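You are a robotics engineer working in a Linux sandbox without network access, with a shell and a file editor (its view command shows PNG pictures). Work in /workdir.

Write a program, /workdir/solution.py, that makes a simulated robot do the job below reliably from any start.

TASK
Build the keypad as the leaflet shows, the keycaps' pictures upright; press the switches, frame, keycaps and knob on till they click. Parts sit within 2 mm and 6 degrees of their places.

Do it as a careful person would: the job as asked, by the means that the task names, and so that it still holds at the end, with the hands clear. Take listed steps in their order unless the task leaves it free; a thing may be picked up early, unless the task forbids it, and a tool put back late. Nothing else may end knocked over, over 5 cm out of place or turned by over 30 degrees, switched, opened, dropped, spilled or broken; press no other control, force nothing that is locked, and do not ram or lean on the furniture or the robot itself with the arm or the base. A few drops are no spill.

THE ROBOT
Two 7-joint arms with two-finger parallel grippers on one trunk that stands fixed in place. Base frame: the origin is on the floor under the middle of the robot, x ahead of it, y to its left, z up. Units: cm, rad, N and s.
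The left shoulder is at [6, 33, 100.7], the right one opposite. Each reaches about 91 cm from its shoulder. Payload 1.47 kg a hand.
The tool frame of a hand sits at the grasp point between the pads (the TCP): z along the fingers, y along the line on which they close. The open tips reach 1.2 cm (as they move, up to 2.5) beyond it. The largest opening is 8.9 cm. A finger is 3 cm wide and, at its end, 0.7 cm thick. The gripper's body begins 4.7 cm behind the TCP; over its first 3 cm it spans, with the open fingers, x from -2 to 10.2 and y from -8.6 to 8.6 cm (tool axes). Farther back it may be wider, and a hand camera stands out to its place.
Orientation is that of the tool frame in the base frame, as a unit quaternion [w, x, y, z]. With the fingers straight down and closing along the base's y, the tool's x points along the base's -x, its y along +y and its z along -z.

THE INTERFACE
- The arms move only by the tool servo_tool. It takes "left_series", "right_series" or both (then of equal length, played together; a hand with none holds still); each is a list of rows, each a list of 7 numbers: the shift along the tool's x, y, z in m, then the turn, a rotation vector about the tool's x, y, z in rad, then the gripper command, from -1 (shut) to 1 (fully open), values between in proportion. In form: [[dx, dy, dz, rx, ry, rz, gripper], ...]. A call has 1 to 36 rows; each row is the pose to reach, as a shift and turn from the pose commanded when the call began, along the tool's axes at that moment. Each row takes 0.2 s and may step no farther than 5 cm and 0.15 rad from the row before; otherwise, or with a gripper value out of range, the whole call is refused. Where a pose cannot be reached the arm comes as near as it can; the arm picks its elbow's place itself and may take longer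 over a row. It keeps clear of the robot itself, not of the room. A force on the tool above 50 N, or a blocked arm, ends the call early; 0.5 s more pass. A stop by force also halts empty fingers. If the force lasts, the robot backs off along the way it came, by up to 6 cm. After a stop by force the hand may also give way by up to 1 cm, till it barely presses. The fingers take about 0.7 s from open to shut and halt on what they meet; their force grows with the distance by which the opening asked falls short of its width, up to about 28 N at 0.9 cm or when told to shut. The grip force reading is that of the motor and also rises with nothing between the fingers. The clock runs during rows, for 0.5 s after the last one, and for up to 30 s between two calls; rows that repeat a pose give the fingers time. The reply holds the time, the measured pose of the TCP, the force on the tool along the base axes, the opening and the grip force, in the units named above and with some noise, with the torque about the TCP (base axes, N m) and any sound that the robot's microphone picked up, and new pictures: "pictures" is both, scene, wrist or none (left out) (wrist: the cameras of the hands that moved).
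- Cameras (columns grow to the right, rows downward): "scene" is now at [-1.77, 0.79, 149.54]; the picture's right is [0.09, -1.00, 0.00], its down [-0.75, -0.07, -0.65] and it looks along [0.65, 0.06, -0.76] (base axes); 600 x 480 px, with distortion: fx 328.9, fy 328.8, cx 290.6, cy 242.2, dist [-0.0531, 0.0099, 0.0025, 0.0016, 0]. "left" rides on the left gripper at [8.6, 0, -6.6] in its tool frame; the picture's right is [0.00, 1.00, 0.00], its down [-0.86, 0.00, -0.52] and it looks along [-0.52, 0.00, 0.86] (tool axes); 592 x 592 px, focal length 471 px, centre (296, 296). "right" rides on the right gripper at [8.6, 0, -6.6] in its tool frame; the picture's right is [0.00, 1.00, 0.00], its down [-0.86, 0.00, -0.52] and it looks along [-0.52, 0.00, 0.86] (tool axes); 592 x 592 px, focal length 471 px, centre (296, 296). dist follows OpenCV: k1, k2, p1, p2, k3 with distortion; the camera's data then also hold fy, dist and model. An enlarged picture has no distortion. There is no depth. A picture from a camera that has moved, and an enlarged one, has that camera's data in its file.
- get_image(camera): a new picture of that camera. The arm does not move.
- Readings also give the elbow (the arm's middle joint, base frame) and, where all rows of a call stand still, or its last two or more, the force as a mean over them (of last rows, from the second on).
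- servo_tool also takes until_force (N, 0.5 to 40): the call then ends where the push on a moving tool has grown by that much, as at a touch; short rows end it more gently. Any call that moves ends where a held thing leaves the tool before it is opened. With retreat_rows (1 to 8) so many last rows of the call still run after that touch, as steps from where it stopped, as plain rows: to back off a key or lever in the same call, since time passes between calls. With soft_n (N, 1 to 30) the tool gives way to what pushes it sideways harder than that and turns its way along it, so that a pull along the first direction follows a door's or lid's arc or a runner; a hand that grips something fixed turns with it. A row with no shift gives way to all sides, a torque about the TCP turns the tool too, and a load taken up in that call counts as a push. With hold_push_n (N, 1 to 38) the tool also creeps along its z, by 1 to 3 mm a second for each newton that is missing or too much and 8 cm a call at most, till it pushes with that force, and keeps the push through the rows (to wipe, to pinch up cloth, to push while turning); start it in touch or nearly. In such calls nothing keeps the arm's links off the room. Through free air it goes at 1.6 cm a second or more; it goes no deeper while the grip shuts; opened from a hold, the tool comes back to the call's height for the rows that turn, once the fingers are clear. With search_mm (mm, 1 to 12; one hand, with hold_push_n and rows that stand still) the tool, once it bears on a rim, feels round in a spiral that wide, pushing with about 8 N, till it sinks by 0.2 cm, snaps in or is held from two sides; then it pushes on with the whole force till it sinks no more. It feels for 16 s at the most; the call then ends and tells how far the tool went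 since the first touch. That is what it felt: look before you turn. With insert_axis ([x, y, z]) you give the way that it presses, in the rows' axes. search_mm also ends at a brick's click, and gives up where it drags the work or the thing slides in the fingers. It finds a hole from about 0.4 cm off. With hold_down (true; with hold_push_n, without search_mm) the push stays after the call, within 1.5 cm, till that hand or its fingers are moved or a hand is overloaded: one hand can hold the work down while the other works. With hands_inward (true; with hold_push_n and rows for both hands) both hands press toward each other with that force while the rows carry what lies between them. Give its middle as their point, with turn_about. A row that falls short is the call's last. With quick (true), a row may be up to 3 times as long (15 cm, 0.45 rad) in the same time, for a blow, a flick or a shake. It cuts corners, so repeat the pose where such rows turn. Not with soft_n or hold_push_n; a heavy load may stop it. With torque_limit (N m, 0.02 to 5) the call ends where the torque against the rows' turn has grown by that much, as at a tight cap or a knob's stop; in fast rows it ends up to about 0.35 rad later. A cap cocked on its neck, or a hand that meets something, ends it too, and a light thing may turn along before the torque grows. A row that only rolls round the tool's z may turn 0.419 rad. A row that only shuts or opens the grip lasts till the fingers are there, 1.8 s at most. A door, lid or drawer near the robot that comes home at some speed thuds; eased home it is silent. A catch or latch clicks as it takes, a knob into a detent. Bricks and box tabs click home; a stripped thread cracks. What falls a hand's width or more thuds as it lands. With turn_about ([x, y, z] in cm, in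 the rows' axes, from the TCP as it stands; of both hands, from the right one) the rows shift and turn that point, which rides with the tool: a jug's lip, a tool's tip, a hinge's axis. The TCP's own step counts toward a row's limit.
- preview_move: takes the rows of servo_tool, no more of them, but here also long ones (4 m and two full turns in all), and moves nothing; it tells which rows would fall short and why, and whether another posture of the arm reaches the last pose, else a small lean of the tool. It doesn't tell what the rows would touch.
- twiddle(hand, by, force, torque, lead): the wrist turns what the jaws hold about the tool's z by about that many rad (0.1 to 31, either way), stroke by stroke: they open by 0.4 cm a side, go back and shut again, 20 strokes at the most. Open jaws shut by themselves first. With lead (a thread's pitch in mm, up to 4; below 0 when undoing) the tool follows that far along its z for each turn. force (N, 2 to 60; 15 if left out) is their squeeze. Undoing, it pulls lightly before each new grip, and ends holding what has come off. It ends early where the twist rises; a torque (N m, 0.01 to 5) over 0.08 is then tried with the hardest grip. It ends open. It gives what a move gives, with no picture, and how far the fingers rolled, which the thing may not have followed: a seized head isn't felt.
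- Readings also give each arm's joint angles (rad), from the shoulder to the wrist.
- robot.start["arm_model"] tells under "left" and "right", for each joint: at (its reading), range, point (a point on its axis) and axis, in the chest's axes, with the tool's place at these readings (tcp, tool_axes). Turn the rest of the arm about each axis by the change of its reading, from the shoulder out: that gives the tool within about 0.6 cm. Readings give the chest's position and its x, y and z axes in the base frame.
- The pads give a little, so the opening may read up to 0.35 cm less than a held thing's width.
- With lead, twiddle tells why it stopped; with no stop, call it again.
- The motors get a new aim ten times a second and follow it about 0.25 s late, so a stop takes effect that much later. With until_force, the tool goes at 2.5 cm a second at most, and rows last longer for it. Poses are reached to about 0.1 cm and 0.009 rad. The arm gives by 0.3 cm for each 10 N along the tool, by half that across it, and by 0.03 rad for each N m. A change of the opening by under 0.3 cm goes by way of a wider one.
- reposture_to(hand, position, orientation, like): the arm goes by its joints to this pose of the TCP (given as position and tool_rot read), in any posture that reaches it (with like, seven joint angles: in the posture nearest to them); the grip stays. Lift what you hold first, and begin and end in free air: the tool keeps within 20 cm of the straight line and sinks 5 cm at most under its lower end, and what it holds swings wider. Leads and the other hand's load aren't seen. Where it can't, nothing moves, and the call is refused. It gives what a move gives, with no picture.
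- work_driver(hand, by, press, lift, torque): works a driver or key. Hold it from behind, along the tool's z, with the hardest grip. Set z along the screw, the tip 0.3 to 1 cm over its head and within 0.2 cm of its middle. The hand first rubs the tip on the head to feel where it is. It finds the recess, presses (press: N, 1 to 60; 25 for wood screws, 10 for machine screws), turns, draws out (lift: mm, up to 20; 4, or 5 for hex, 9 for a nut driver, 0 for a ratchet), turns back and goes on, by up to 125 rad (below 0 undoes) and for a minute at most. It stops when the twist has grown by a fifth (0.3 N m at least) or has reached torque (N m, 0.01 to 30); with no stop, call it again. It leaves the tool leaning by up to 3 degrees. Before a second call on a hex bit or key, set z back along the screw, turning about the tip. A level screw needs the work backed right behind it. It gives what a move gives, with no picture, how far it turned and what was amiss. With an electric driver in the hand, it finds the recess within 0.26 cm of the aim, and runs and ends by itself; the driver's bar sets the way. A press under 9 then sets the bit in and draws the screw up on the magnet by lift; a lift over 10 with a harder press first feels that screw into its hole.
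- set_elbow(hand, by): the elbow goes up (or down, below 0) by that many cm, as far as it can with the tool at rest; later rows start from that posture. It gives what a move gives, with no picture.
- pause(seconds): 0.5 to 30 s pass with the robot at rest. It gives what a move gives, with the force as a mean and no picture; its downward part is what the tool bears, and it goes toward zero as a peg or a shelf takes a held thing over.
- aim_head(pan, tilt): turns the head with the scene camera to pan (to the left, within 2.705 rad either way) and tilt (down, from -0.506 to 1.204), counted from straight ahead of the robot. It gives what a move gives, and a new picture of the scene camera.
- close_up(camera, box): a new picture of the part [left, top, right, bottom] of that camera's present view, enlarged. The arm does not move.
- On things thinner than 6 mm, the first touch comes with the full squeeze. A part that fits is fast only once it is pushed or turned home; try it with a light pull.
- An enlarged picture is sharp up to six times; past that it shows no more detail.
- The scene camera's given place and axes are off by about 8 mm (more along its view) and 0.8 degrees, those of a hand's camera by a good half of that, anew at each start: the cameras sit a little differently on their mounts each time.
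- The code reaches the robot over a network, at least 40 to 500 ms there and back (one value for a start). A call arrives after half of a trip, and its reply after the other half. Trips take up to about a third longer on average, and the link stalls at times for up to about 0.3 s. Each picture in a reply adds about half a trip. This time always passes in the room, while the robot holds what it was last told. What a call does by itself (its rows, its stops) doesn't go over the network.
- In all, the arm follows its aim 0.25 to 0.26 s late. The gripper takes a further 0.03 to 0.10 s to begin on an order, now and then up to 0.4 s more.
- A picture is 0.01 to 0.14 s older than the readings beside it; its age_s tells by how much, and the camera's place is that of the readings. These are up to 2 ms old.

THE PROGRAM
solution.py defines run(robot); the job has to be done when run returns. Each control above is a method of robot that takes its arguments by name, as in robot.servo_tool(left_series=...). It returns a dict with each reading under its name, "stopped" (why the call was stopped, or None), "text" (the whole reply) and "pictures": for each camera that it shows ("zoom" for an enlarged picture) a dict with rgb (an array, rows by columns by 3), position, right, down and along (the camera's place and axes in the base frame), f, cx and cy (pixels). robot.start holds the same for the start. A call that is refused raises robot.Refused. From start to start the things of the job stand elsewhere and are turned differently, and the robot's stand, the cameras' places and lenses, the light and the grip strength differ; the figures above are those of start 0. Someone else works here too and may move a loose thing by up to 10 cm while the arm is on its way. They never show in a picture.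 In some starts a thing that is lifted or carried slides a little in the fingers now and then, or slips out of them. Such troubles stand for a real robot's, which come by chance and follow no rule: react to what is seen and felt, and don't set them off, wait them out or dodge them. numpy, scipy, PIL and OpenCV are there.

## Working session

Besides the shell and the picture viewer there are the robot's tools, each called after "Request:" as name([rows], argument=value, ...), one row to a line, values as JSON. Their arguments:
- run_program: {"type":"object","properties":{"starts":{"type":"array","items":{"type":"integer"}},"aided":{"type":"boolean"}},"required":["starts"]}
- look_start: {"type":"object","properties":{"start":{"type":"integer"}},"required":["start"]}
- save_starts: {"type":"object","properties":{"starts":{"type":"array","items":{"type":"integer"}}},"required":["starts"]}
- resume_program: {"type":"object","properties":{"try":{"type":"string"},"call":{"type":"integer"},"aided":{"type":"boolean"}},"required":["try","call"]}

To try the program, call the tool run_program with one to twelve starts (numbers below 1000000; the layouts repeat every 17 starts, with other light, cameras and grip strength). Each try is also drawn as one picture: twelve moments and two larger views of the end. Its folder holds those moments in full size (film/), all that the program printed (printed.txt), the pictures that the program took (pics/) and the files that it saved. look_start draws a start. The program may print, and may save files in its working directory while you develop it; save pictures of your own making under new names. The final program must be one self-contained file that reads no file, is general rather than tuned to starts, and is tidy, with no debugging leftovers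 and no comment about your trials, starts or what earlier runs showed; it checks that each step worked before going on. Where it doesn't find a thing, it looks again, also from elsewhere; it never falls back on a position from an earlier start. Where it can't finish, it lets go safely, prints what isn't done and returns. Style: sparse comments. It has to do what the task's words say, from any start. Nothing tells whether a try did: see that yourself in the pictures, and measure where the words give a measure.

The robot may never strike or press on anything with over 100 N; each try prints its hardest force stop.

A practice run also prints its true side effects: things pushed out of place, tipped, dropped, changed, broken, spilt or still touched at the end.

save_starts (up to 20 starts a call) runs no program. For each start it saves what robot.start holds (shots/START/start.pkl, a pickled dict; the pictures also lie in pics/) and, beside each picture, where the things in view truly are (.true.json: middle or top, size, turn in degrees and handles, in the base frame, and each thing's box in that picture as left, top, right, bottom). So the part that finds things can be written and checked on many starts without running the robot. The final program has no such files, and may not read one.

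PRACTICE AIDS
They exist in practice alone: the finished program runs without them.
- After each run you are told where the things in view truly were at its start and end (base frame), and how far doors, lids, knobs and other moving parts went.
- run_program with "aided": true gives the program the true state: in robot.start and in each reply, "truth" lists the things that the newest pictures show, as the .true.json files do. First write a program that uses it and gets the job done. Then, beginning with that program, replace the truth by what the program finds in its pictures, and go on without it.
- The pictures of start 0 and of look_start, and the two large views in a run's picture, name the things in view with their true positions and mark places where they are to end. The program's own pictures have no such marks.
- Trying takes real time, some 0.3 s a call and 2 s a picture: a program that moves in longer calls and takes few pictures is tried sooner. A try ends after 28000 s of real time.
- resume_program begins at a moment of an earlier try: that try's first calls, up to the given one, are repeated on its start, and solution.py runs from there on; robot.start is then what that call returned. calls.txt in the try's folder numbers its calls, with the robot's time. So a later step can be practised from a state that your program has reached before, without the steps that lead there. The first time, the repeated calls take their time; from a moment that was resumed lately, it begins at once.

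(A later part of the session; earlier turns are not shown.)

```bash
cd /workdir; sed -n 370,730p src/f_job.py; cat src/x_dev.py; cat drop.txt
```

```text
        hand = self.hand
        self.carry(raised(G, max(0.8, -self.headroom(G))))
        hand.move(raised(G, 0.7), step=0.5, until_force=4)
        if not hand.stopped:
            hand.move(raised(G, -0.5), step=0.15, until_force=2.5)
        return hand.tool[2, 3] - G[2, 3]

    def put(self, G, play=0.65):
        part = self.load
        if self.lower(G) > (1.0 + 2 * (not part.level) if part.long else play):
            for other in self.known(part):
                if not other.long:
                    other.lose()
            raise Trouble(f"the {part.name} cannot be set down there")
        part.at = G @ self.held
        self.release(self.hand.width + GAP)

    def free_place(self, grasp, turn):
        """The tool's pose that sets the load on bare table within easy reach, turned so far from the arm's line."""
        hand, part = self.hand, self.load
        room = self.bench.room(self.outlines(part) + [self.case.corners(self.site)])
        grid = self.grid(36)
        dx, dy, _ = (grid - hand.shoulder).T
        far, yaws = np.hypot(dx, dy), np.arctan2(dy, dx) + turn
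        axis = np.linspace(-0.5, 0.5, 5)[:, None] * (part.size[0] - part.size[1])
        P = grid[:, None] + axis * np.c_[np.cos(yaws), np.sin(yaws), 0 * yaws][:, None]
        ahead, spans = flat(*hand.shoulder[:2], TABLE, turn) @ grasp.rest, np.arange(20, 100.0)
        slack, outward = np.interp(far, spans, [hand.slack(shift(d) @ ahead) for d in spans]), max(0, ahead[0, 2])
        cost = (0.04 * norm(grid - part.at[:3, 3], 1) + 2 * np.maximum(0, part.size[1] / 2 + 3.3 - room(P).min(1))
                + 2 * np.maximum(0, 1 - self.on_table(P).min(1)) + 3 * np.maximum(0, 3 - slack)
                + np.maximum(0, far - 63 - 5 * outward) + np.maximum(0, 46 + 19 * outward - far))
        places = [(cost[k], flat(*grid[k], yaws[k]) @ grasp.rest) for k in cost.argsort()[:80]]
        room = self.room_round(part)
        G = min(places, key=lambda p: p[0] + self.cost(hand, p[1], grasp, room))[1]
        self.tried.append(G)
        lowest = min(apply(G @ self.held, part.form.shape.points)[:, 2].min(), apply(G, grasp.corners)[:, 2].min() - 0.4)
        return raised(G, TABLE - lowest)

    def grid(self, span):
        steps = np.arange(-span, span, 1.0)
        return np.array([(x, y, 0) for x in steps for y in steps]) + (*self.hub[:2], TABLE)

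    def draw_away(self, part):
        """Draws the keypad away from a part that lies against it, if that can help."""
        case, (x, y, _) = self.case, apply(inv(self.case.at), part.at[:3, 3])
        way = np.array([np.clip(x, -6, 6) - x if abs(y) < 2.4 else 0, -y * (abs(y) >= 2.4), 0])
        goal = case.at @ shift(*way * (4 if part.long else 2.5) / max(norm(way), 1e-6))
        if (not norm(way) or self.aside(apply(part.at, part.form.shape.points)).min() > 1.6
                or apart(goal, self.site) > STRAY - 0.3 or self.on_table(goal[:3, 3]) < -3):
            return False
        self.take(case, *self.plan_moving(case, moving_grasps(case)))
        self.hand.move(shift(*(goal - case.at)[:3, 3]) @ self.hand.aim, step=0.5, until_force=12)
        case.at = flat(*(self.hand.tool @ self.held)[:2, 3], TABLE, yaw_of(case.at))
        self.release(self.hand.width + GAP)
        part.lose()
        return True

    def relocate(self, part):
        """Puts the part where it is easy to take."""
        plan = self.plan_moving(part, moving_grasps(part))
        if (plan[0] >= SAFE or part.tries > 5) and self.draw_away(part):
            return
        self.take(part, *plan)
        slot = part.nearest(self.rack @ shift(0, -2, RACK - TABLE), yaw_of(part.at)) @ inv(self.held)
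        if part.name == "frame" and part.racked and self.hand.slack(slot) > 3:
            self.put(slot)
        else:
            self.put(self.free_place(plan[3], yaw_of(part.at) - self.hand.bearing(part.at[:3, 3])))
            part.at[2, 3] = TABLE
        part.placed = True
        if not part.level:
            part.lose()

    def set_aside(self, grasp):
        """Puts the load down as this grasp would, and looks how it has come to rest."""
        part = self.load
        self.put(self.free_place(grasp, 0), 1.4)
        part.lose()
        self.examine(part.last[:3, 3])

    def stand_up(self, part):
        """Tips a fallen part by nearly a quarter turn."""
        plan = self.plan_moving(part, righting_grasps(part))
        if plan[0] >= (POSSIBLE if part.placed else SAFE):
            return self.relocate(part)
        self.take(part, *plan)
        self.set_aside(corner_grasp(0.8, np.pi, -1.05, part.grip[2]))

    def grope(self, part, near):
        """Shuts the fingers just over the keypad, place by place, for a small part that has fallen on it."""
        hand, case = self.hand, self.case
        self.see_keypad(self.keypad_view(1))
        tips = np.array([(x, y, 0) for x in np.linspace(-1.5, 1.5, 13) for y in (-0.7, -0.3, 0, 0.3, 0.7)])
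        for x in sorted(np.arange(-6.4, 6.5, 1.6), key=lambda x: abs(x - apply(inv(case.at), near)[0])):
            z = next(z for z in np.arange(RIM + 0.2, 5, 0.05) if case.shape.distance(tips + (x, 0, z)).min() > 0.15)
            G = self.easier(case.at @ tool_pose((x, 0, z + tip_length(2)), 0))
            hand.opening = 6.5
            if apart(hand.aim, G) > 3:
                self.fly(raised(G, 3))
            hand.open_to(6.5)
            if not hand.move(G, step=0.4, until_force=3):
                hand.go(raised(hand.aim, 3))
                continue
            hand.open_to(0.6, 5)
            if hand.width > 0.95:
                part.at, part.form = case.at @ shift(x, 0, RIM), part
                self.load, self.held = part, inv(hand.tool) @ part.at
                return self.set_aside(Grasp(inv(self.held), hand.width))
        self.release(3)

    def recover(self):
        """Puts back what the hand still holds, and lets go."""
        hand, part = self.hand, self.load
        if part is not None:
            hand.open_to(hand.opening, 3)
            try:
                if hand.gripping:
                    self.lower(part.at @ inv(self.held))
            except self.mishaps:
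                hand.open_to(hand.opening, 3)
                if hand.gripping:
                    hand.move(raised(hand.aim, -8), step=0.4, until_force=3)
            if not hand.gripping or apart(hand.tool @ self.held, part.at) > 1:
                part.at = hand.tool @ self.held
                part.lose()
        self.release(hand.opening if part is None else max(hand.width, hand.opening + 0.9) + GAP)

    # ------------------------------------------------------------ the case

    def choose_site(self, case):
        """A place for the case that the hands reach well, facing the robot, with the fewest parts in the way."""
        hands = [h for h in self.hands
                 if any(h is min(self.hands, key=lambda g: norm(p.at[:3, 3] - g.shoulder)) for p in self.loose)]
        for hand in hands:
            if not hand.calibrated:
                self.use(hand)
        board, plate = self.parts[2:4]
        self.rack = board.at @ flat(0, 0, TABLE - RACK, np.pi * ((inv(board.at) @ plate.at)[1, 3] < 0)) @ shift(y=5)
        for part in self.loose:
            if part.long:
                part.at = part.nearest(part.at, yaw_of(board.at))
        small = np.array([p.at[:3, 3] for p in self.loose if not p.long])
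        room, grid = self.bench.room([p.corners(p.at) for p in self.loose if p.long]), self.grid(25)
        rim = np.array([(x, y, 0) for x in np.linspace(-7.6, 7.6, 9) for y in (-2.6, 0, 2.6)])
        front, sites = np.arctan2(self.hub[1], self.hub[0]) - np.pi / 2, []
        for turn in np.linspace(-1.5, 1.5, 13):
            R = flat(0, 0, 0, front + turn)
            P = grid[:, None] + apply(R, rim)
            far = np.array([norm((P[:, [4, 22]] - h.shoulder)[..., :2], 2) for h in hands])
            gap = case.gap(apply(inv(R), small - grid[:, None]))
            cost = (0.7 * abs(turn) + 3 * np.maximum(0, far.max((0, 2)) - 66) + 3 * np.maximum(0, 44 - far.min((0, 2)))
                    + 6 * np.maximum(0, 2 - room(P).min(1)) + 4 * np.maximum(0, -1 - self.on_table(P).min(1))
                    + (3 * (gap < 2.6) + 0.4 * np.clip(4 - gap, 0, 1.4)).sum(1))
            sites.append((cost.min(), shift(*grid[cost.argmin()]) @ R))
        self.site = min(sites, key=lambda s: s[0])[1]

    def place_case(self, case):
        self.take(case, *self.plan_moving(case, moving_grasps(case)))
        self.put(self.site @ inv(self.held))
        views = [self.keypad_view(side) for side in (1, -1)]
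        self.see_keypad(views[1])
        self.face_case(views)

    # ------------------------------------------------------------ fitting

    def sight(self):
        """Looks at the load and at the keypad in one picture, and brings both poses up to date."""
        hand, part, case = self.hand, self.load, self.case
        seat = shift(*part.seat)
        offsets = [(x, y, 6) for x in (0, -0.9, 0.9) for y in (-7, 7, -6, 6)] if part.long else [(0, 0, 3)]
        self.carry(max((case.at @ shift(*offset) @ seat @ inv(self.held) for offset in offsets),
                       key=lambda T: 9 * self.mate_gap([T]) + min(2, hand.slack(T)) - 0.01 * apart(T, hand.aim)))
        view, expected = hand.look(), hand.tool @ self.held
        close = view if part.long else hand.look(np.vstack([part.corners(expected, 0.5), part.corners(case.at @ seat, 1.5)]))
        T, agree = fit(part.shape, expected, [close], part.freedoms, 0.25)
        if part.long and agree < 0.65:
            T, agree = max((T, agree), fit(part.shape, T, [close], PLANAR + (TZ,), 0.2), key=lambda f: f[1])
        if agree < 0.45 or norm((T - expected)[:3, 3]) > (0.25 if part.long else 0.13):
            raise Trouble(f"the {part.name} has slid in the fingers")
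        self.see_keypad(view, [(part.shape, T)])
        if not part.long:
            case.at = fit(case.shape, case.at, [close], (TX, TY), 0.05, [(part.shape, T)])[0]
        self.held = inv(hand.tool) @ T

    def line_up(self):
        """Brings the load just over its seat; gives the tool's pose with the load at home, and points to steer by."""
        hand, part = self.hand, self.load
        home = self.case.at @ shift(*part.seat) @ inv(self.held)
        marks = apply(self.held, [(-6.4, 0, 0), (6.4, 0, 0)] if part.long else [(0, 0, 0)])
        if part.long:
            hand.travel(raised(home, 4), 2.5, self.steer)
        hand.go(raised(home, 3), raised(home, part.lip + 0.25), step=1.5)
        hand.settle(raised(home, part.lip + 0.25), marks, 0.04 if part.long else 0.025)
        return home, marks

    def touch(self, G, force=2.5, opening=0.0):
        """Presses the fingertips on the keypad; tells how far above the pose G they meet it."""
        hand, G = self.hand, self.easier(G)
        if apart(hand.aim, G) > 1.5:
            hand.opening = opening
            hand.go(raised(hand.aim, max(0, TABLE + 8.5 - hand.aim[2, 3])))
            hand.travel(raised(G, TABLE + 8.5 - G[2, 3]))
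        hand.go(raised(G, 1.5), step=2)
        hand.move(raised(G, 0.4), step=0.3, until_force=force)
        if not hand.stopped:
            hand.move(raised(G, -0.3 - 0.04 * force), step=0.08, until_force=force)
        return hand.tool[2, 3] - G[2, 3]

    def feel(self, x, yaw, height, force=2.5, opening=0.0):
        """By how much the keypad is higher at x than it should be."""
        return self.touch(self.case.at @ tool_pose((x, 0, height + tip_length(opening)), yaw), force, opening)

    def drag(self, T, steps):
        """Draws the fingertips over what they touch, by these steps along the axes of T."""
        start = self.hand.aim
        self.hand.send([shift(*T[:3, :2] @ step) @ start for step in [(0, 0)] * 4 + steps], hold_push_n=3)

    def rub(self, x, size):
        """Works the plate toward the keypad's other end and to both sides."""
        steps = [(0.5, 0), (1, 0), (1, 0.5), (1, 1), (1, 1), (1, 0), (1, -0.5), (1, -1), (1, -1), (1, 0)]
        self.drag(self.case.at, [(-np.sign(x) * a * size, b * min(size, 0.3)) for a, b in steps])

    def sweep(self, x, side):
        """Shoves what rests on the ledge into the well with a fingertip's edge, at one side or (0) at the end."""
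        edge = self.case.at @ (flat(x, 1.35 * side, LEDGE, (1 - side) * np.pi / 2) if side
                               else flat(6.5 * np.sign(x), 0, LEDGE, -np.sign(x) * np.pi / 2))
        tips = tool_pose((0, 0, tip_length(0)), 0)
        poses = [edge @ pose((0, 0.25, 0), (-lean, 0, 0)) @ shift(y=-0.7 * np.sign(lean)) @ tips
                 for lean in (0.45, 0.3, -0.55 if side else 0.2)]
        self.touch(max(poses, key=lambda T: min(1, self.hand.slack(raised(T, 3)))))
        self.drag(edge, [(0, -y) for y in (0.08, 0.16, 0.24, 0.32, 0.4, 0.45, 0.45)])

    def bed(self, part):
        """Makes sure that a part that is laid in lies flat, and eases an end that has caught into its place."""
        (spots, yaw), top = FEELS[part.name], part.seat[2] + part.face[0, 2]
        part.lose()
        for k in range(10):
            highs = [self.feel(x, yaw, top) for x in spots]
            if max(np.abs(highs)) < 0.12:
                return
            if k == 9 or not -0.12 < min(highs) <= max(highs) < part.lip:
                raise Trouble(f"the {part.name} does not lie flat in its place")
            x = spots[np.argmax(highs)]
            if part.name == "plate":
                self.feel(x, yaw, top)
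                self.rub(x, 0.3 + 0.1 * (k % 3))
            else:
                self.sweep(x, (0, 1, -1)[k % 3])

    def lay(self, part):
        """Lets a thin part drop into the case from as low as the fingers allow."""
        hand = self.hand
        home, marks = self.line_up()
        for x, y in ((0, 0), (0, 0), (-0.06, 0), (0.06, 0), (0, 0.06), (0, -0.06)):
            G = shift(*self.case.at[:3, :3] @ (x, y, part.release - part.seat[2])) @ home
            if hand.move(G, step=0.3, until_force=3):
                hand.settle(G, marks, 0.03, 0.05)
            if not hand.stopped:
                break
            hand.go(raised(G, 0.45))
        self.release(part.grip[2] + 0.7)
        part.at = self.case.at @ shift(*part.seat)

    def press(self, part):
        """Presses the part on till it clicks."""
        hand, clicks = self.hand, self.hand.clicks
        home = self.line_up()[0]

        def outside():
            return hand.clicks == clicks and hand.tool[2, 3] > home[2, 3] + 0.55 * part.lip

        hand.move(raised(home, -1.2), step=0.1, until_force=part.force)
        if outside():
            hand.send([hand.aim] * 4, hold_push_n=part.force + 4, search_mm=3)
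        if outside():
            raise Trouble(f"the {part.name} does not go on")
        self.release(part.grip[2] + 0.9)
        if hand.clicks == clicks:
            yaw, opening = (0, 3.2) if part.long else (np.pi / 2, 0)
            high = self.feel(part.seat[0], yaw, part.seat[2] + part.size[2], 30, opening)
            if hand.clicks == clicks and abs(high) > 0.1:
                part.at = self.case.at @ shift(*part.seat + high * UP)
                raise Trouble(f"the {part.name} does not click")

    def laid_in(self, part):
        """Whether a thin part is within the case's rim."""
        ends = np.array([(-6.4, 0, 0), (6.4, 0, 0)])
        T = inv(self.case.at) @ part.nearest(part.at, yaw_of(self.case.at))
        return part.release and np.abs(apply(T, ends) - ends)[:, :2].max() < 0.6

    def install(self, part):
        if not self.laid_in(part):
            plan = self.plan_fitting(part) if part.upright else None
            if plan is None or plan[0] >= (POSSIBLE if part.placed else SAFE):
                return self.stand_up(part) if part.form.tilt else self.relocate(part)
            self.take(part, *plan)
            self.sight()
            (self.lay if part.release else self.press)(part)
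        if part.release:
            self.bed(part)
        self.loose.remove(part)
        self.case.take_on(part)
        self.tried = []

    def next_step(self):
        """The part to deal with next, and how."""
        for part in [self.case] + self.loose:
            if part.at is None:
                return part, self.locate
        if self.site is None:
            return self.case, self.choose_site
        if self.case.level and apart(self.case.at, self.site) < STRAY:
            return self.loose[0], self.install
        for part in self.loose:
            if not part.long and self.case.gap(apply(inv(self.site), part.at[:3, 3])) < 2.4:
                return part, self.relocate
        return self.case, self.place_case

    def advance(self):
        part, step = self.next_step()
        part.tries += 1
        if part.tries > 16:
            raise Stuck(f"the {part.name} could not be fitted")
        try:
            step(part)
        except self.mishaps as trouble:
            print(trouble)
            self.recover()

    def inspect(self):
        """Reads the pictures on the finished keypad."""
        view = self.keypad_view(1)
        self.see_keypad(view)
        for part in self.parts:
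            if part.name in ICONS:
                seat = self.case.at @ shift(*part.seat)
                icon, T, _ = read_icon(view, seat[:3, 3], 0.3)
                if icon != part.name or apart(T, seat) > 1.5:
                    raise Stuck(f"the {part.name} keycap does not show upright in its place")


def run(robot):
    job = Job(robot)
    try:
        job.survey()
        while job.loose:
            job.advance()
        job.inspect()
        print("The keypad is built.")
    except (Stuck, *job.mishaps) as trouble:
        print(f"Not finished: {trouble}. Not fitted: {', '.join(part.name for part in job.loose) or 'nothing'}.")
    finally:
        try:
            job.recover()
            job.park()
        except job.mishaps as trouble:
            print(f"The hand is not parked: {trouble}")


import pickle, time, sys, os, traceback
np.set_printoptions(precision=2,suppress=True,linewidth=170)
LOG=[]; OUT=[]
def P(*a): OUT.append(' '.join(map(str,a)))
class Rec:
    def __init__(s,robot): s._r=robot; s.start=robot.start; s.Refused=robot.Refused; s.n=0; s.seen=[]; s.t=0
    def __getattr__(s,k):
        f=getattr(s._r,k)
        def g(**kw):
            try: r=f(**kw)
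            except s.Refused as e: P('      # REFUSED',k,str(e)[:200]); raise
            s.n+=1; s.t=r.get('time_s',s.t)
            if r.get('truth'): s.seen=r['truth']
            q=dict(r)
            if q.get('pictures'): q['pictures']={c:{**p,'rgb':cv2.imencode('.jpg',p['rgb'],[1,97])[1]} for c,p in q['pictures'].items()}
            LOG.append((k,kw,q))
            ex=[l for l in r['text'].split('\n') if not l.startswith(('time_s','left_','right_','chest','head pan','left joints','right joints')) and "stops so far" not in l and "times; it has" not in l and 'as much as was asked' not in l]
            if kw.get('until_force',0)>4.5 or 'hold_push_n' in kw:
                h='left' if 'left_series' in kw else 'right'; ex=[f"uf{kw.get('until_force')} z{r[h+'_position'][2]-72:.2f} F{r[h+'_ft_force']} M{r[h+'_ft_torque']} w{r[h+'_grip_width']}"]+[e[:150] for e in ex]
            if 'right_elbow' in r and r['right_elbow'][1]<-31: ex.append(f"ELBOW {r['right_elbow']}")
            if ex and k not in('get_image','close_up'): P('      #',s.n,k,' / '.join(ex)[:300])
            return r
        return g
def desc(T): return 'None' if T is None else f"{T[:3,3].round(2)}rv{np.degrees(rotvec(T)).round(1)}"
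def short(a):
    if isinstance(a,Part): return a.name+(str(a.tilt) if a.tilt else '')
    if isinstance(a,Hand): return a.name[0].upper()
    if isinstance(a,Grasp): return f'G(w{a.width:.2f},l{a.lean:.2f})'
    if isinstance(a,np.ndarray): return desc(a) if a.shape==(4,4) else str(a.round(2)) if a.size<4 else '.'
    if isinstance(a,(tuple,list)): return '('+','.join(map(short,a))+')' if len(a)<5 else '.'
    if isinstance(a,(float,np.floating)): return f'{a:.3f}'
    if isinstance(a,(str,int,bool,type(None),np.bool_)): return str(a)
    return '.'
REC=[None]
def trace(owner,name,args=True,ind='  ',only=None):
    f=getattr(owner,name) if not isinstance(owner,dict) else owner[name]
    def g(*a,**k):
        try: r=f(*a,**k)
        except Trouble as e: P(ind+name,REC[0].n,'TROUBLE',e); raise
        if only is None or sys._getframe(1).f_code.co_name in only: P(ind+name,REC[0].n,*([short(x) for x in a if short(x)!='.'] if args else []),'->',short(r))
        return r
    if isinstance(owner,dict): owner[name]=g
    else: setattr(owner,name,g)
def truth_near(T):
    ts=[t for t in REC[0].seen if t['name'] not in('parts rest','leaflet') and norm(np.subtract(t['centre'][:2],T[:2,3]))<7]
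    out=[]
    for t in ts:
        c=apply(inv(T),t['centre']); out.append(f"{t['name'].split()[-1]}({c[0]:.1f},{c[1]:.1f},z{t['foot_top_z'][0]-72:.1f}-{t['foot_top_z'][1]-72:.1f},y{np.degrees(wrap(np.radians(t['yaw'])-yaw_of(T))):.0f},t{t['tilt']})")
    P('    truth',*out)
RUN=run
def run(robot):
    rec=REC[0]=Rec(robot); t0=time.process_time()
    for n in 'draw_away take lower feel rub sweep bed locate study grope examine set_camera confirm free_place'.split(): trace(Job,n)
    trace(Job,'line_up',False)
    trace(Hand,'settle',False,'    ')
    trace(globals(),'find',True,'    ',('spot_long','confirm')); trace(globals(),'recognise',False,'    '); trace(globals(),'perch',False,'    '); trace(Part,'refit',False,'    ',('confirm',))
    f0=fit
    def fit2(shape,T,views,*a,**k):
        r=f0(shape,T,views,*a,**k)
        if sys._getframe(1).f_code.co_name in ('sight','see_keypad'): P('    fit',sys._getframe(1).f_code.co_name,desc(inv(T)@r[0]),round(r[1],2))
        return r
    globals()['fit']=fit2
    adv=Job.advance; sv=Job.survey
    def advance(job):
        part,step=job.next_step(); checkpoint(job,f'{step.__name__} {short(part.form)}')
        if 'HOOK' in globals(): HOOK(job,part,step)
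        if len(job.parts)-1-len(job.loose)>=STOP_AT: raise Stuck('dev stop')
        adv(job)
        if step.__name__=='install' and job.case.at is not None and part not in job.loose and part.name in('plate','frame','knob'): truth_near(job.case.at)
    def survey(job):
        if RESUME: return restore(job,RESUME)
        sv(job); P('mount',desc(inv(MOUNT)@job.hand.mount))
        for p in job.parts: P('  ',short(p.form),desc(p.at))
    Job.advance,Job.survey=advance,survey
    if RESUME: rec.start={**robot.start,**pickle.load(open(RESUME,'rb'))['start']}
    try: globals().get('MAIN',RUN)(rec)
    except Exception: P(traceback.format_exc()[-1200:]); print(traceback.format_exc()[-160:])
    finally:
        pickle.dump(LOG,open('log.pkl','wb')); open('trace.txt','w').write('\n'.join(OUT)+'\n'); print('calls',rec.n,'cpu',round(time.process_time()-t0))
def checkpoint(job,k):
    st={'parts':[(p.at,p.last,p.forms.index(p.form),p.tries) for p in job.parts],'built':[i for i,p in enumerate(job.parts) if i and p not in job.loose],'mounts':[(h.mount,h.calibrated,h.parked,h.opening) for h in job.hands],'hand':job.hands.index(job.hand),'site':job.site,'rack':job.rack,'hub':job.hub,
        'bench':(job.bench.origin,job.bench.fixed),'area':job.area,'start':{k:v for k,v in REC[0].start.items() if k in('arm_model','chest position','head pan, tilt','pictures')}}
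    st['start']['pictures']={c:{**p,'rgb':np.zeros((len(p['rgb']),1),np.uint8)} for c,p in st['start']['pictures'].items()}
    pickle.dump(st,open(f'cp{REC[0].n+BASE[0]}.pkl','wb')); P('== cp',REC[0].n+BASE[0],'t',REC[0].t,k)
BASE=[0]
def restore(job,path):
    st=pickle.load(open(path,'rb')); BASE[0]=int(path.split('cp')[-1][:-4])
    for p,s in zip(job.parts,st['parts']): p.at,p.last,p.form,p.tries=s[0],s[1],p.forms[s[2]],s[3]
    for i in st['built']: p=job.parts[i]; job.loose.remove(p); job.case.take_on(p)
    for h,m in zip(job.hands,st['mounts']): h.mount,h.calibrated,h.parked,h.opening=m
    job.hand=job.hands[st['hand']]; job.site=st['site']; job.rack=st['rack']; job.hub=st['hub']
    job.bench=Bench.__new__(Bench); job.bench.origin,job.bench.fixed=st['bench']; job.area=st['area']; job.mark_area()
_sight=Job.sight; DROPPED=set()
def _drop(self):
    part,hand=self.load,self.hand; i=self.parts.index(part)
    if i in DROPS and i not in DROPPED:
        DROPPED.add(i); rng=np.random.default_rng(int(abs(REC[0].start['left_position'][0])*100)+i+SEED)
        seat=self.case.at@shift(*part.seat)
        if part.long:
            s=rng.choice([rng.uniform(0.15,0.8),rng.uniform(0.8,1.0)]); goal=seat@shift(0,rng.uniform(-3,3),0)
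            T=flat(*(part.at[:3,3]*(1-s)+goal[:3,3]*s)[:2],TABLE+3,yaw_of(part.at)+s*wrap(yaw_of(goal)-yaw_of(part.at)))
        else:
            T=seat@flat(np.clip(part.seat[0]+rng.uniform(-3,3),-6.5,6.5)-part.seat[0],rng.uniform(-2.3,2.3),0,rng.uniform(-0.5,0.5))
        G=T@inv(self.held); G=raised(G,-self.headroom(G)); self.carry(G)
        w=hand.opening; hand.open_to(hand.width+1.0,3); hand.open_to(w,3)
        P('DROP',part.name,desc(inv(self.case.at)@G@self.held)); print('drop',part.name,REC[0].n)
        raise Trouble('forced')
    _sight(self)
Job.sight=_drop
```

```bash
cd /workdir; cat ed.py f.sh tr.sh; cat /tmp/q.py /tmp/s2.py /tmp/s3.py /tmp/p1.py; cat lib.py; ls runs | tail -30
```

```text
import sys
def sub(f,old,new,count=1):
    p=f'/workdir/src/{f}.py'; s=open(p).read()
    if s.count(old)<1: raise SystemExit(f'NOT FOUND in {f}: {old[:70]}')
    if count==1 and s.count(old)>1: raise SystemExit(f'AMBIGUOUS in {f}: {old[:70]}')
    open(p,'w').write(s.replace(old,new))
def between(f,a,b,new):
    p=f'/workdir/src/{f}.py'; s=open(p).read(); i=s.index(a); j=s.index(b,i+1) if b else len(s)
    open(p,'w').write(s[:i]+new+s[j:])
# sh f.sh run pattern lines [nth]
grep -v "recognise\|settle\|^    find\|ELBOW\|^  locate\|^  study" runs/$1/trace.txt | sed 's/servo_tool//; s/the commanded pose.*//; s/rv\[ *-\?0\. *-\?0\. */y[/g; s/  */ /g; s/stopped in row [0-9]* ([a-z]* hand)://' | cut -c1-150 | awk -v p="$2" -v n=$3 -v k=${4:-1} '$0~p&&++c==k{m=n+1} m>0{print;m--}'
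# sh tr.sh run from-pattern lines
grep -v "^    find\|settle.*True" runs/$1/trace.txt | sed 's/servo_tool//; s/the commanded pose.*//; s/rv\[ *-\?0\. *-\?0\. */y[/g; s/  */ /g; s/stopped in row [0-9]* ([a-z]* hand)://' | cut -c1-190 | grep -E -m ${5:-9} -B${4:-0} -A${3:-20} "$2"
import sys,pickle
run,lo,hi=sys.argv[1],int(sys.argv[2]),int(sys.argv[3]); name=sys.argv[4] if len(sys.argv)>4 else None
for n,(k,kw,r) in enumerate(pickle.load(open(f'/workdir/runs/{run}/log.pkl','rb')),1):
    if lo<=n<=hi:
        h='left' if 'left_series' in kw or kw.get('hand')=='left' or kw.get('camera')=='left' else 'right'
        s=f"{n} {k[:6]} {h[0]} n{len(kw.get(h+'_series',[]))} uf{kw.get('until_force','')}"
        if h+'_position' in r: s+=f" p{r[h+'_position']} F{r[h+'_ft_force']} w{r[h+'_grip_width']} {'STOP '+r['stopped'][-90:-45] if r.get('stopped') else ''}"
        if name=='q' and h+'_position' in r: s+=f" q{[round(x,1) for x in r[h+'_joint angles']]} e{r[h+'_elbow']}"
        elif name and r.get('truth'): s+=' '+str([(t['centre'],t['foot_top_z'],t['yaw'],t['tilt']) for t in r['truth'] if name in t['name']])
        print(s)
exec(open('/workdir/lib.py').read())
ims=[]
for a in sys.argv[2:]:
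    run,lo,hi,n=a.split(','); V=load(run,lo=int(lo),hi=int(hi)); ks=list(V)[-int(n):]
    ims+=[draw(V[k],k=400/len(V[k].rgb)) for k in ks]
    for t in V[ks[-1]].truth or []:
        if any(w in t['name'] for w in ('damping','board','plate','case','frame')): print(run,t['name'],t['centre'],t['yaw'],t['tilt'],t['foot_top_z'])
sheet(ims,int(sys.argv[1]))
exec(open('/workdir/lib.py').read())
ims=[]
for a in sys.argv[2:]:
    run,lo,hi=a.split(','); V=load(run,lo=int(lo),hi=int(hi)); v=V[list(V)[-1]]
    ims+=[draw(v,k=592/len(v.rgb))]
    c=[t for t in v.truth if 'case' in t['name']]
    if c:
        T=tpose(c[0]); print(run,v.n,[(t['name'].split()[-1],apply(inv(T),t['centre'])[:2].round(1).tolist(),[round(z-72,1) for z in t['foot_top_z']],t['tilt']) for t in v.truth if ('key' in t['name'] or 'knob' in t['name']) and norm(apply(inv(T),t['centre'])[:2])<8 and abs(apply(inv(T),t['centre'])[1])>0.15])
sheet(ims,int(sys.argv[1]))
exec(open('/workdir/lib.py').read())
def state(run,n):
    cps=sorted(int(f.split('cp')[-1][:-4]) for f in glob.glob(f'/workdir/runs/{run}/cp*.pkl')); cp=max(c for c in cps if c<n)
    st=pickle.load(open(f'/workdir/runs/{run}/cp{cp}.pkl','rb')); parts=make_parts(); case=parts[0]
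    for p,s in zip(parts,st['parts']): p.at,p.last,p.form=s[0],s[1],p.forms[s[2]]
    for i in st['built']: case.take_on(parts[i])
    return cp,st,parts
def case_(a):
    run,n,name=a; cp,st,parts=state(run,n); case=parts[0]
    part=[p for p in parts if p.name==name][0]
    V=load(run,lo=cp,hi=n); ks=list(V); close=[V[k] for k in ks[-4:]]
    t=[t for v in close for t in v.truth if {'pad':'damping'}.get(name,name) in t['name']][0]
    L=shift(1.,-1.)@flat(*t['centre'][:2],73,np.radians(t['yaw']))
    t0=time.time(); T,sc=perch(part,L[:3,3],close,[(case.shape,case.at)])
    z=apply(T,part.corners(np.eye(4)))[:,2]
    return f"{a} -> {T[:3,3].round(2)} yaw {np.degrees(yaw_of(T)):.0f} tilt {np.degrees(np.arccos(min(1,T[2,2]))):.0f} z {z.min():.1f}-{z.max():.1f} score {sc:.2f} {time.time()-t0:.0f}s | truth {t['centre']} {t['yaw']} {t['tilt']} {t['foot_top_z']}"
if __name__=='__main__':
  for c in eval(sys.argv[1]): print(case_(c),flush=True)
import pickle, numpy as np, cv2, sys, glob, json, time
np.set_printoptions(precision=3,suppress=True,linewidth=170)
for f in ('a_geom','b_shapes0','b_shapes1','c_vision','d_hand','e_parts','e_find','f_grasp','f_job'): exec(compile(open(f'/workdir/src/{f}.py').read(),f,'exec'))
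class Eye:
    def __init__(s): s.mount=MOUNT.copy()
def toolT(r,h):
    q=r[h+'_tool_rot']; T=np.eye(4); T[:3,:3]=Rotation.from_quat([q[1],q[2],q[3],q[0]]).as_matrix(); T[:3,3]=r[h+'_position']; return T
def desc(T): return 'None' if T is None else f"{T[:3,3].round(3)}rv{np.degrees(rotvec(T)).round(2)}"
def eyes_of(run,cp=None):
    E={'left':Eye(),'right':Eye()}; fs=sorted(glob.glob(f'/workdir/runs/{run}/cp*.pkl'),key=lambda f:int(f.split('cp')[-1][:-4]))
    if fs:
        st=pickle.load(open(fs[-1],'rb')); E['left'].mount=st['mounts'][0][0]; E['right'].mount=st['mounts'][1][0]
    return E
def load(run,eyes=None,lo=0,hi=1e9):
    eyes=eyes or eyes_of(run); out={}; last=None
    for n,(k,kw,r) in enumerate(pickle.load(open(f'/workdir/runs/{run}/log.pkl','rb')),1):
        if 'left_position' in r: last=r
        for c,p in (r.get('pictures') or {}).items():
            if not lo<=n<=hi: continue
            h=kw['camera']; p={**p,'rgb':cv2.imdecode(p['rgb'],1)} if p['rgb'].ndim<3 else p
            v=View(p,toolT(last,h),last[h+'_grip_width'],eyes[h]); v.hand=h; v.truth=r.get('truth'); v.n=n; out[n]=v
    return out
def draw(v,items=(),k=1,gain=None):
    im=v.rgb[:,:,::-1].astype(np.float32); im=np.clip(im*(gain or 115/im.mean()),0,255).astype(np.uint8)
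    im=cv2.resize(im,None,fx=k,fy=k,interpolation=cv2.INTER_CUBIC if k>1 else cv2.INTER_AREA)
    for sh,T,*o in items:
        e=Edges(sh,T,v,0.1,o[0] if o else ())
        for u in e.uv: cv2.circle(im,tuple(np.rint(((u+.5)*k-.5)*8).astype(int)),6,(0,0,255),-1,cv2.LINE_AA,3)
    cv2.putText(im,str(v.n),(4,16),0,0.55,(0,255,255),1)
    return im
def sheet(ims,cols,path='/workdir/v/a.png'):
    ims=list(ims); ims+=[ims[0]*0]*(-len(ims)%cols); cv2.imwrite(path,np.vstack([np.hstack(ims[i:i+cols]) for i in range(0,len(ims),cols)]))
def tpose(t): return flat(t['centre'][0],t['centre'][1],t['foot_top_z'][0],np.radians(t['yaw']))
026_start13
026_start16
026_start4
026_start8
027_start0
027_start105
027_start107
027_start13
027_start16
027_start4
028_start1
028_start10
028_start11
028_start14
028_start15
028_start16
028_start2
028_start4
029_start1
029_start10
029_start11
029_start12
029_start13
029_start14
029_start15
029_start16
029_start2
029_start3
029_start4
029_start7
```

View /workdir/runs/029_start3/film.png

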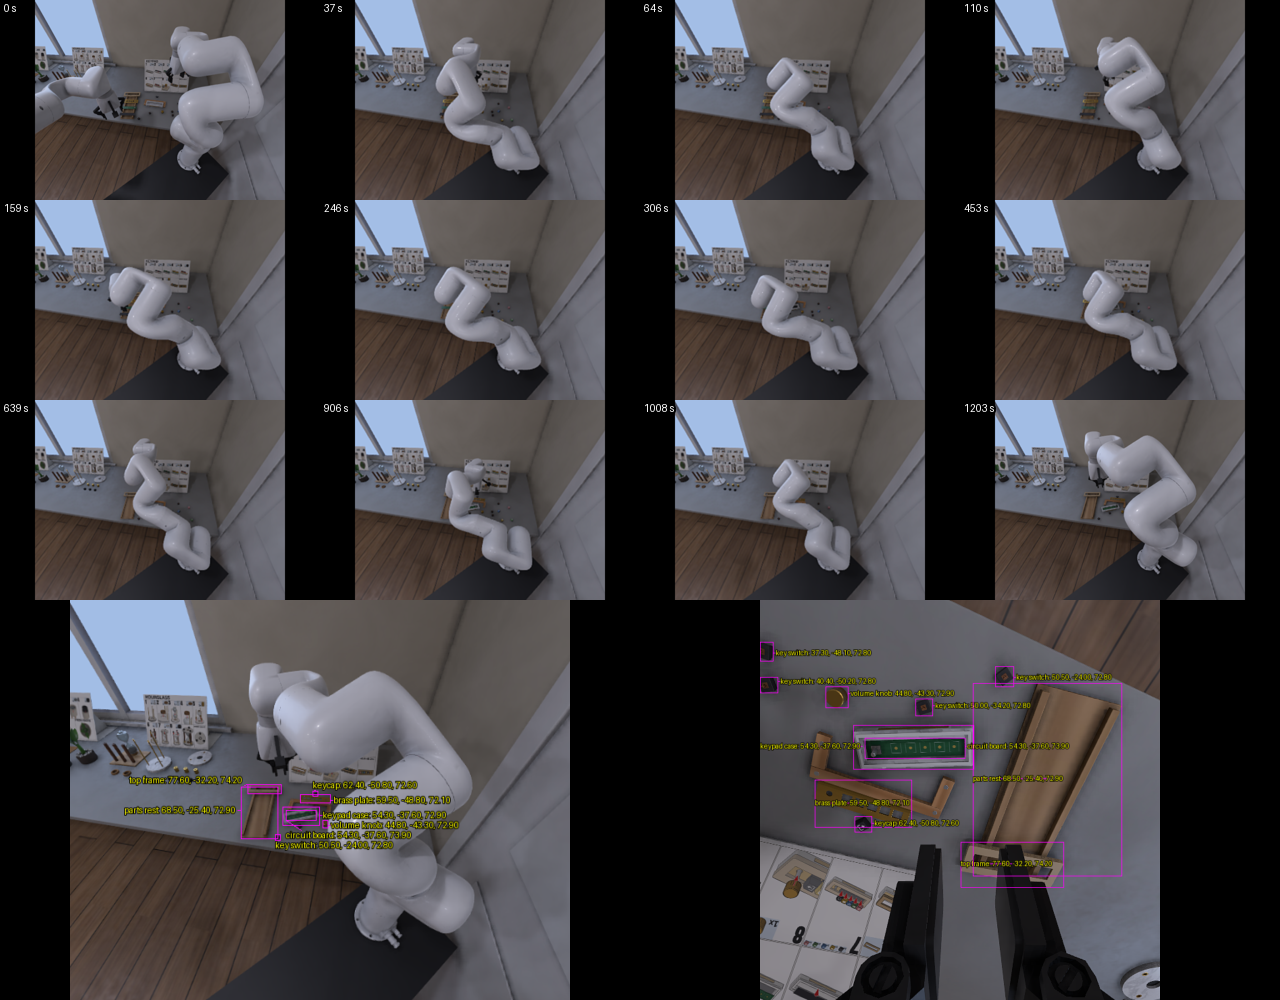

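```bash
cd /workdir; ls; ls v | head -50; ls start0/pics; cat start0/pics/*scene*.json | head -c 1500
```

```text
__pycache__
b.sh
b0.sh
ba0.py
bx.sh
dev.py
drop.txt
ed.py
exp.py
exp1.py
exp2.py
exp3.py
exp4.py
expc.py
f.sh
fe.sh
force.txt
icons.pkl
k1.py
k2.py
k3.py
lib.py
m2.py
m3.py
m4.py
m5.py
meas.py
mont.py
mountL0.pkl
mountR0.pkl
pics
runs
shots
slips.py
solution.py
src
start0
sv.py
t1.py
t2.py
t3.py
t4.py
tr.sh
v
wall.py
a.png
b.png
000_left.json
000_left.png
000_right.json
000_right.png
000_scene.json
000_scene.png
{"position": [-1.77, 0.79, 149.54], "right": [0.0933, -0.9956, 0.0], "down": [-0.7529, -0.0705, -0.6544], "along": [0.6515, 0.061, -0.7562], "f": 328.9, "cx": 290.6, "cy": 242.2, "fy": 328.8, "dist": [-0.0531, 0.0099, 0.0025, 0.0016, 0], "model": "radial", "age_s": 0.088}
```

View /workdir/start0/pics/000_scene.png

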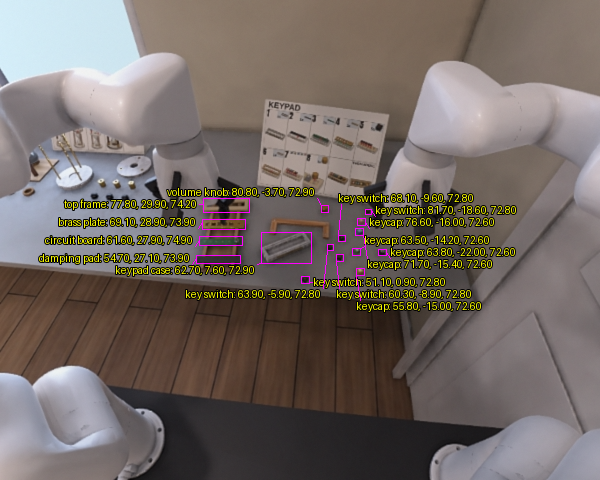

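```bash
cd /workdir; export OMP_NUM_THREADS=1; grep -n "== cp" runs/029_start12/trace.txt | awk '$3>900 && $3<1200' ; python3 /tmp/q.py 029_start12 975 1012 frame | cut -c1-220; grep -h "left the tool" runs/02[59]_*/trace.txt | cut -c1-220 | head -8; python3 slips.py 025 | cut -c1-200 | head -30
```

```text
355:== cp 915 t 1883.0 install frame
363:== cp 929 t 1920.7 install frame
369:== cp 944 t 1944.4 g frame
376:== cp 965 t 1992.1 install frame
390:== cp 996 t 2067.2 install frame
398:== cp 1013 t 2100.6 install frame
403:== cp 1021 t 2116.0 install frame
417:== cp 1046 t 2164.4 install microphone
428:== cp 1067 t 2201.9 install camera
434:== cp 1087 t 2238.5 g camera
447:== cp 1138 t 2335.7 install camera
458:== cp 1164 t 2381.8 place_case case
466:== cp 1188 t 2433.6 install screen
975 get_im l n0 uf [([59.6, 3.5, 79.7], [79.2, 80.2], -99.0, 0)]
976 servo_ l n7 uf p[52.74, 3.54, 79.88] F[0.0, -0.1, -0.8] w5.38  [([52.8, 3.6, 77.8], [77.3, 78.3], -98.0, 0)]
977 servo_ l n5 uf p[52.67, 3.74, 76.39] F[0.3, 0.5, -0.3] w5.38  [([52.7, 3.8, 74.3], [73.9, 74.8], -98.0, 0)]
978 servo_ l n3 uf p[52.69, 3.74, 76.42] F[-0.6, -0.3, -0.2] w5.38  [([52.7, 3.8, 74.4], [73.9, 74.8], -98.0, 0)]
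979 servo_ l n3 uf p[52.79, 3.75, 76.51] F[-1.5, 0.8, -0.1] w5.38  [([52.8, 3.8, 74.4], [74.0, 74.9], -98.0, 0)]
980 servo_ l n3 uf p[52.79, 3.65, 76.5] F[-0.5, -0.2, -0.2] w5.38  [([52.8, 3.7, 74.4], [73.9, 74.9], -98.0, 0)]
981 servo_ l n3 uf p[52.69, 3.65, 76.49] F[-0.3, 0.4, -0.8] w5.38  [([52.7, 3.7, 74.4], [73.9, 74.9], -98.0, 0)]
982 servo_ l n3 uf p[52.68, 3.77, 76.57] F[0.9, 0.0, 0.1] w5.38  [([52.7, 3.8, 74.5], [74.0, 75.0], -98.0, 0)]
983 servo_ l n3 uf p[52.73, 3.74, 76.52] F[0.3, -0.2, -0.6] w5.38  [([52.7, 3.8, 74.5], [74.0, 74.9], -98.0, 0)]
984 servo_ l n21 uf8 p[52.77, 3.7, 76.15] F[0.0, -2.1, 1.2] w5.38 STOP  as was asked; the commanded pose now lies on [([52.8, 3.7, 74.1], [73.5, 74.7], -98.0, 1)]
985 servo_ l n4 uf p[52.57, 4.62, 76.08] F[-2.2, 1.1, 9.0] w5.38  [([52.6, 4.6, 74.0], [73.4, 74.7], -97.0, 1)]
986 servo_ l n4 uf p[52.58, 4.59, 76.09] F[0.0, -0.5, 0.3] w6.34  [([52.6, 4.7, 74.0], [73.4, 74.7], -97.0, 1)]
987 servo_ l n4 uf p[52.57, 4.5, 76.19] F[-0.3, 0.5, -0.6] w6.34  [([52.6, 4.7, 74.0], [73.4, 74.7], -97.0, 1)]
988 servo_ l n6 uf p[52.42, 4.53, 80.09] F[-0.1, 0.4, 0.5] w6.34  [([52.6, 4.7, 74.0], [73.4, 74.7], -97.0, 1)]
989 servo_ l n3 uf p[52.47, 4.66, 80.4] F[-0.4, -0.2, -0.1] w3.22  [([52.6, 4.7, 74.0], [73.4, 74.7], -97.0, 1)]
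990 servo_ l n3 uf p[52.69, 3.62, 80.49] F[0.3, 1.1, 0.0] w3.22  [([52.6, 4.7, 74.0], [73.4, 74.7], -97.0, 1)]
991 servo_ l n4 uf p[52.73, 3.51, 78.26] F[0.6, 0.2, 0.4] w3.22  [([52.6, 4.7, 74.0], [73.4, 74.7], -97.0, 1)]
992 servo_ l n7 uf30 p[52.72, 3.58, 77.21] F[0.2, 0.0, -0.5] w3.22  [([52.6, 4.7, 74.0], [73.4, 74.7], -97.0, 1)]
993 servo_ l n27 uf30 p[52.85, 3.54, 77.03] F[-0.6, 1.5, 3.2] w3.22 STOP  as was asked; the commanded pose now lies on [([52.6, 4.6, 74.0], [73.4, 74.7], -98.0, 1)]
994 servo_ l n4 uf p[52.79, 3.58, 77.02] F[0.7, -1.5, 2.4] w3.22  [([52.6, 4.7, 74.0], [73.4, 74.7], -98.0, 1)]
995 servo_ l n4 uf p[52.84, 3.63, 77.42] F[-0.3, 0.6, -0.3] w3.22  [([52.5, 4.7, 74.0], [73.4, 74.7], -98.0, 1)]
996 servo_ l n6 uf p[52.66, 3.69, 81.52] F[0.0, -0.5, 0.2] w3.22  [([52.5, 4.7, 74.0], [73.4, 74.7], -98.0, 1)]
997 servo_ l n3 uf p[52.69, 3.57, 82.95] F[-0.5, 0.9, -1.2] w6.79  [([52.5, 4.7, 74.0], [73.4, 74.7], -98.0, 1)]
998 servo_ l n21 uf p[52.69, 3.66, 83.02] F[0.1, -0.5, -0.3] w6.79  [([52.5, 4.7, 74.0], [73.4, 74.7], -98.0, 1)]
999 servo_ l n5 uf p[52.64, 3.55, 83.0] F[0.1, -1.0, 0.1] w6.79  [([52.5, 4.7, 74.0], [73.4, 74.7], -98.0, 1)]
1000 servo_ l n3 uf p[52.77, 3.63, 82.15] F[0.2, 0.6, -0.2] w6.79  [([52.5, 4.7, 74.0], [73.4, 74.7], -98.0, 1)]
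1001 close_ l n0 uf [([52.5, 4.7, 74.0], [73.4, 74.7], -98.0, 1)]
1002 servo_ l n6 uf p[52.16, 3.66, 78.02] F[0.2, 0.1, 0.0] w6.79  [([52.5, 4.7, 74.0], [73.4, 74.7], -98.0, 1)]
1003 servo_ l n10 uf4 p[52.37, 3.38, 76.06] F[-0.5, -0.5, 0.8] w6.79  [([52.5, 4.7, 74.0], [73.4, 74.7], -98.0, 1)]
1004 servo_ l n3 uf p[52.39, 3.48, 76.17] F[-0.5, 0.3, 0.0] w6.79  [([52.5, 4.7, 74.0], [73.4, 74.7], -98.0, 1)]
1005 servo_ l n4 uf p[52.39, 3.48, 76.16] F[-0.1, -0.6, -0.6] w5.42  [([52.5, 4.7, 74.0], [73.4, 74.7], -98.0, 1)]
1006 servo_ l n4 uf p[52.26, 3.49, 78.09] F[0.5, -0.4, -0.9] w5.42  [([52.4, 4.7, 76.0], [75.4, 76.6], -98.0, 1)]
1007 servo_ l n9 uf p[62.29, 4.79, 76.7] F[-0.5, 0.3, -0.3] w5.42  [([62.4, 6.0, 74.6], [73.9, 75.2], -92.0, 1)]
1008 servo_ l n3 uf p[62.38, 4.7, 76.82] F[-0.1, 0.5, -0.9] w5.42  [([62.4, 5.9, 74.7], [74.0, 75.3], -92.0, 1)]
1009 servo_ l n7 uf4 p[62.57, 4.73, 75.31] F[-0.1, 0.5, 0.0] w5.42  [([62.6, 6.0, 73.2], [72.5, 73.8], -92.0, 1)]
1010 servo_ l n12 uf2.5 p[62.57, 4.76, 74.71] F[0.1, -0.7, 0.2] w5.42 STOP  as was asked; the commanded pose now lies on [([62.6, 6.0, 72.6], [72.0, 73.2], -92.0, 1)]
1011 servo_ l n4 uf p[62.58, 4.77, 74.72] F[-0.1, -0.5, 0.3] w6.8  [([62.6, 6.0, 72.4], [72.0, 72.9], -92.0, 0)]
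1012 servo_ l n4 uf p[62.69, 4.81, 75.25] F[-0.2, 0.0, 0.0] w6.8  [([62.6, 6.0, 72.4], [72.0, 72.9], -92.0, 0)]
      # 277 servo_tool stopped in row 11 (left hand): the held thing left the tool; the commanded pose is now the measured one
      # 489 servo_tool stopped in row 10 (right hand): the held thing left the tool; the commanded pose is now the measured one
      # 514 servo_tool stopped in row 6 (right hand): the held thing left the tool; the commanded pose is now the measured one
      # 226 servo_tool stopped in row 8 (left hand): the held thing left the tool; the commanded pose is now the measured one
      # 581 servo_tool stopped in row 12 (right hand): the held thing left the tool; the commanded pose is now the measured one
      # 248 servo_tool stopped in row 6 (left hand): the held thing left the tool; the commanded pose is now the measured one
  lower 248 TROUBLE the left hand did not arrive (stopped in row 6 (left hand): the held thing left the tool; the commanded pose is now the measured one)
      # 442 servo_tool stopped in row 3 (left hand): the held thing left the tool; the commanded pose is now the measured one
025_start104 277 key switch w1.56 way 17.3 z 6.2 -> None tilt None
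025_start108 489 keycap w1.8 way 15.6 z 5.8 -> None tilt None
025_start108 514 keycap w1.8 way 0.1 z 4.9 -> [71.8, 73.9] tilt 105
025_start114 226 brass plate w3.58 way 23.1 z 9.9 -> [72.0, 72.3] tilt 0
025_start114 581 keycap w1.78 way 8.4 z 5.9 -> [71.8, 73.9] tilt 105
```

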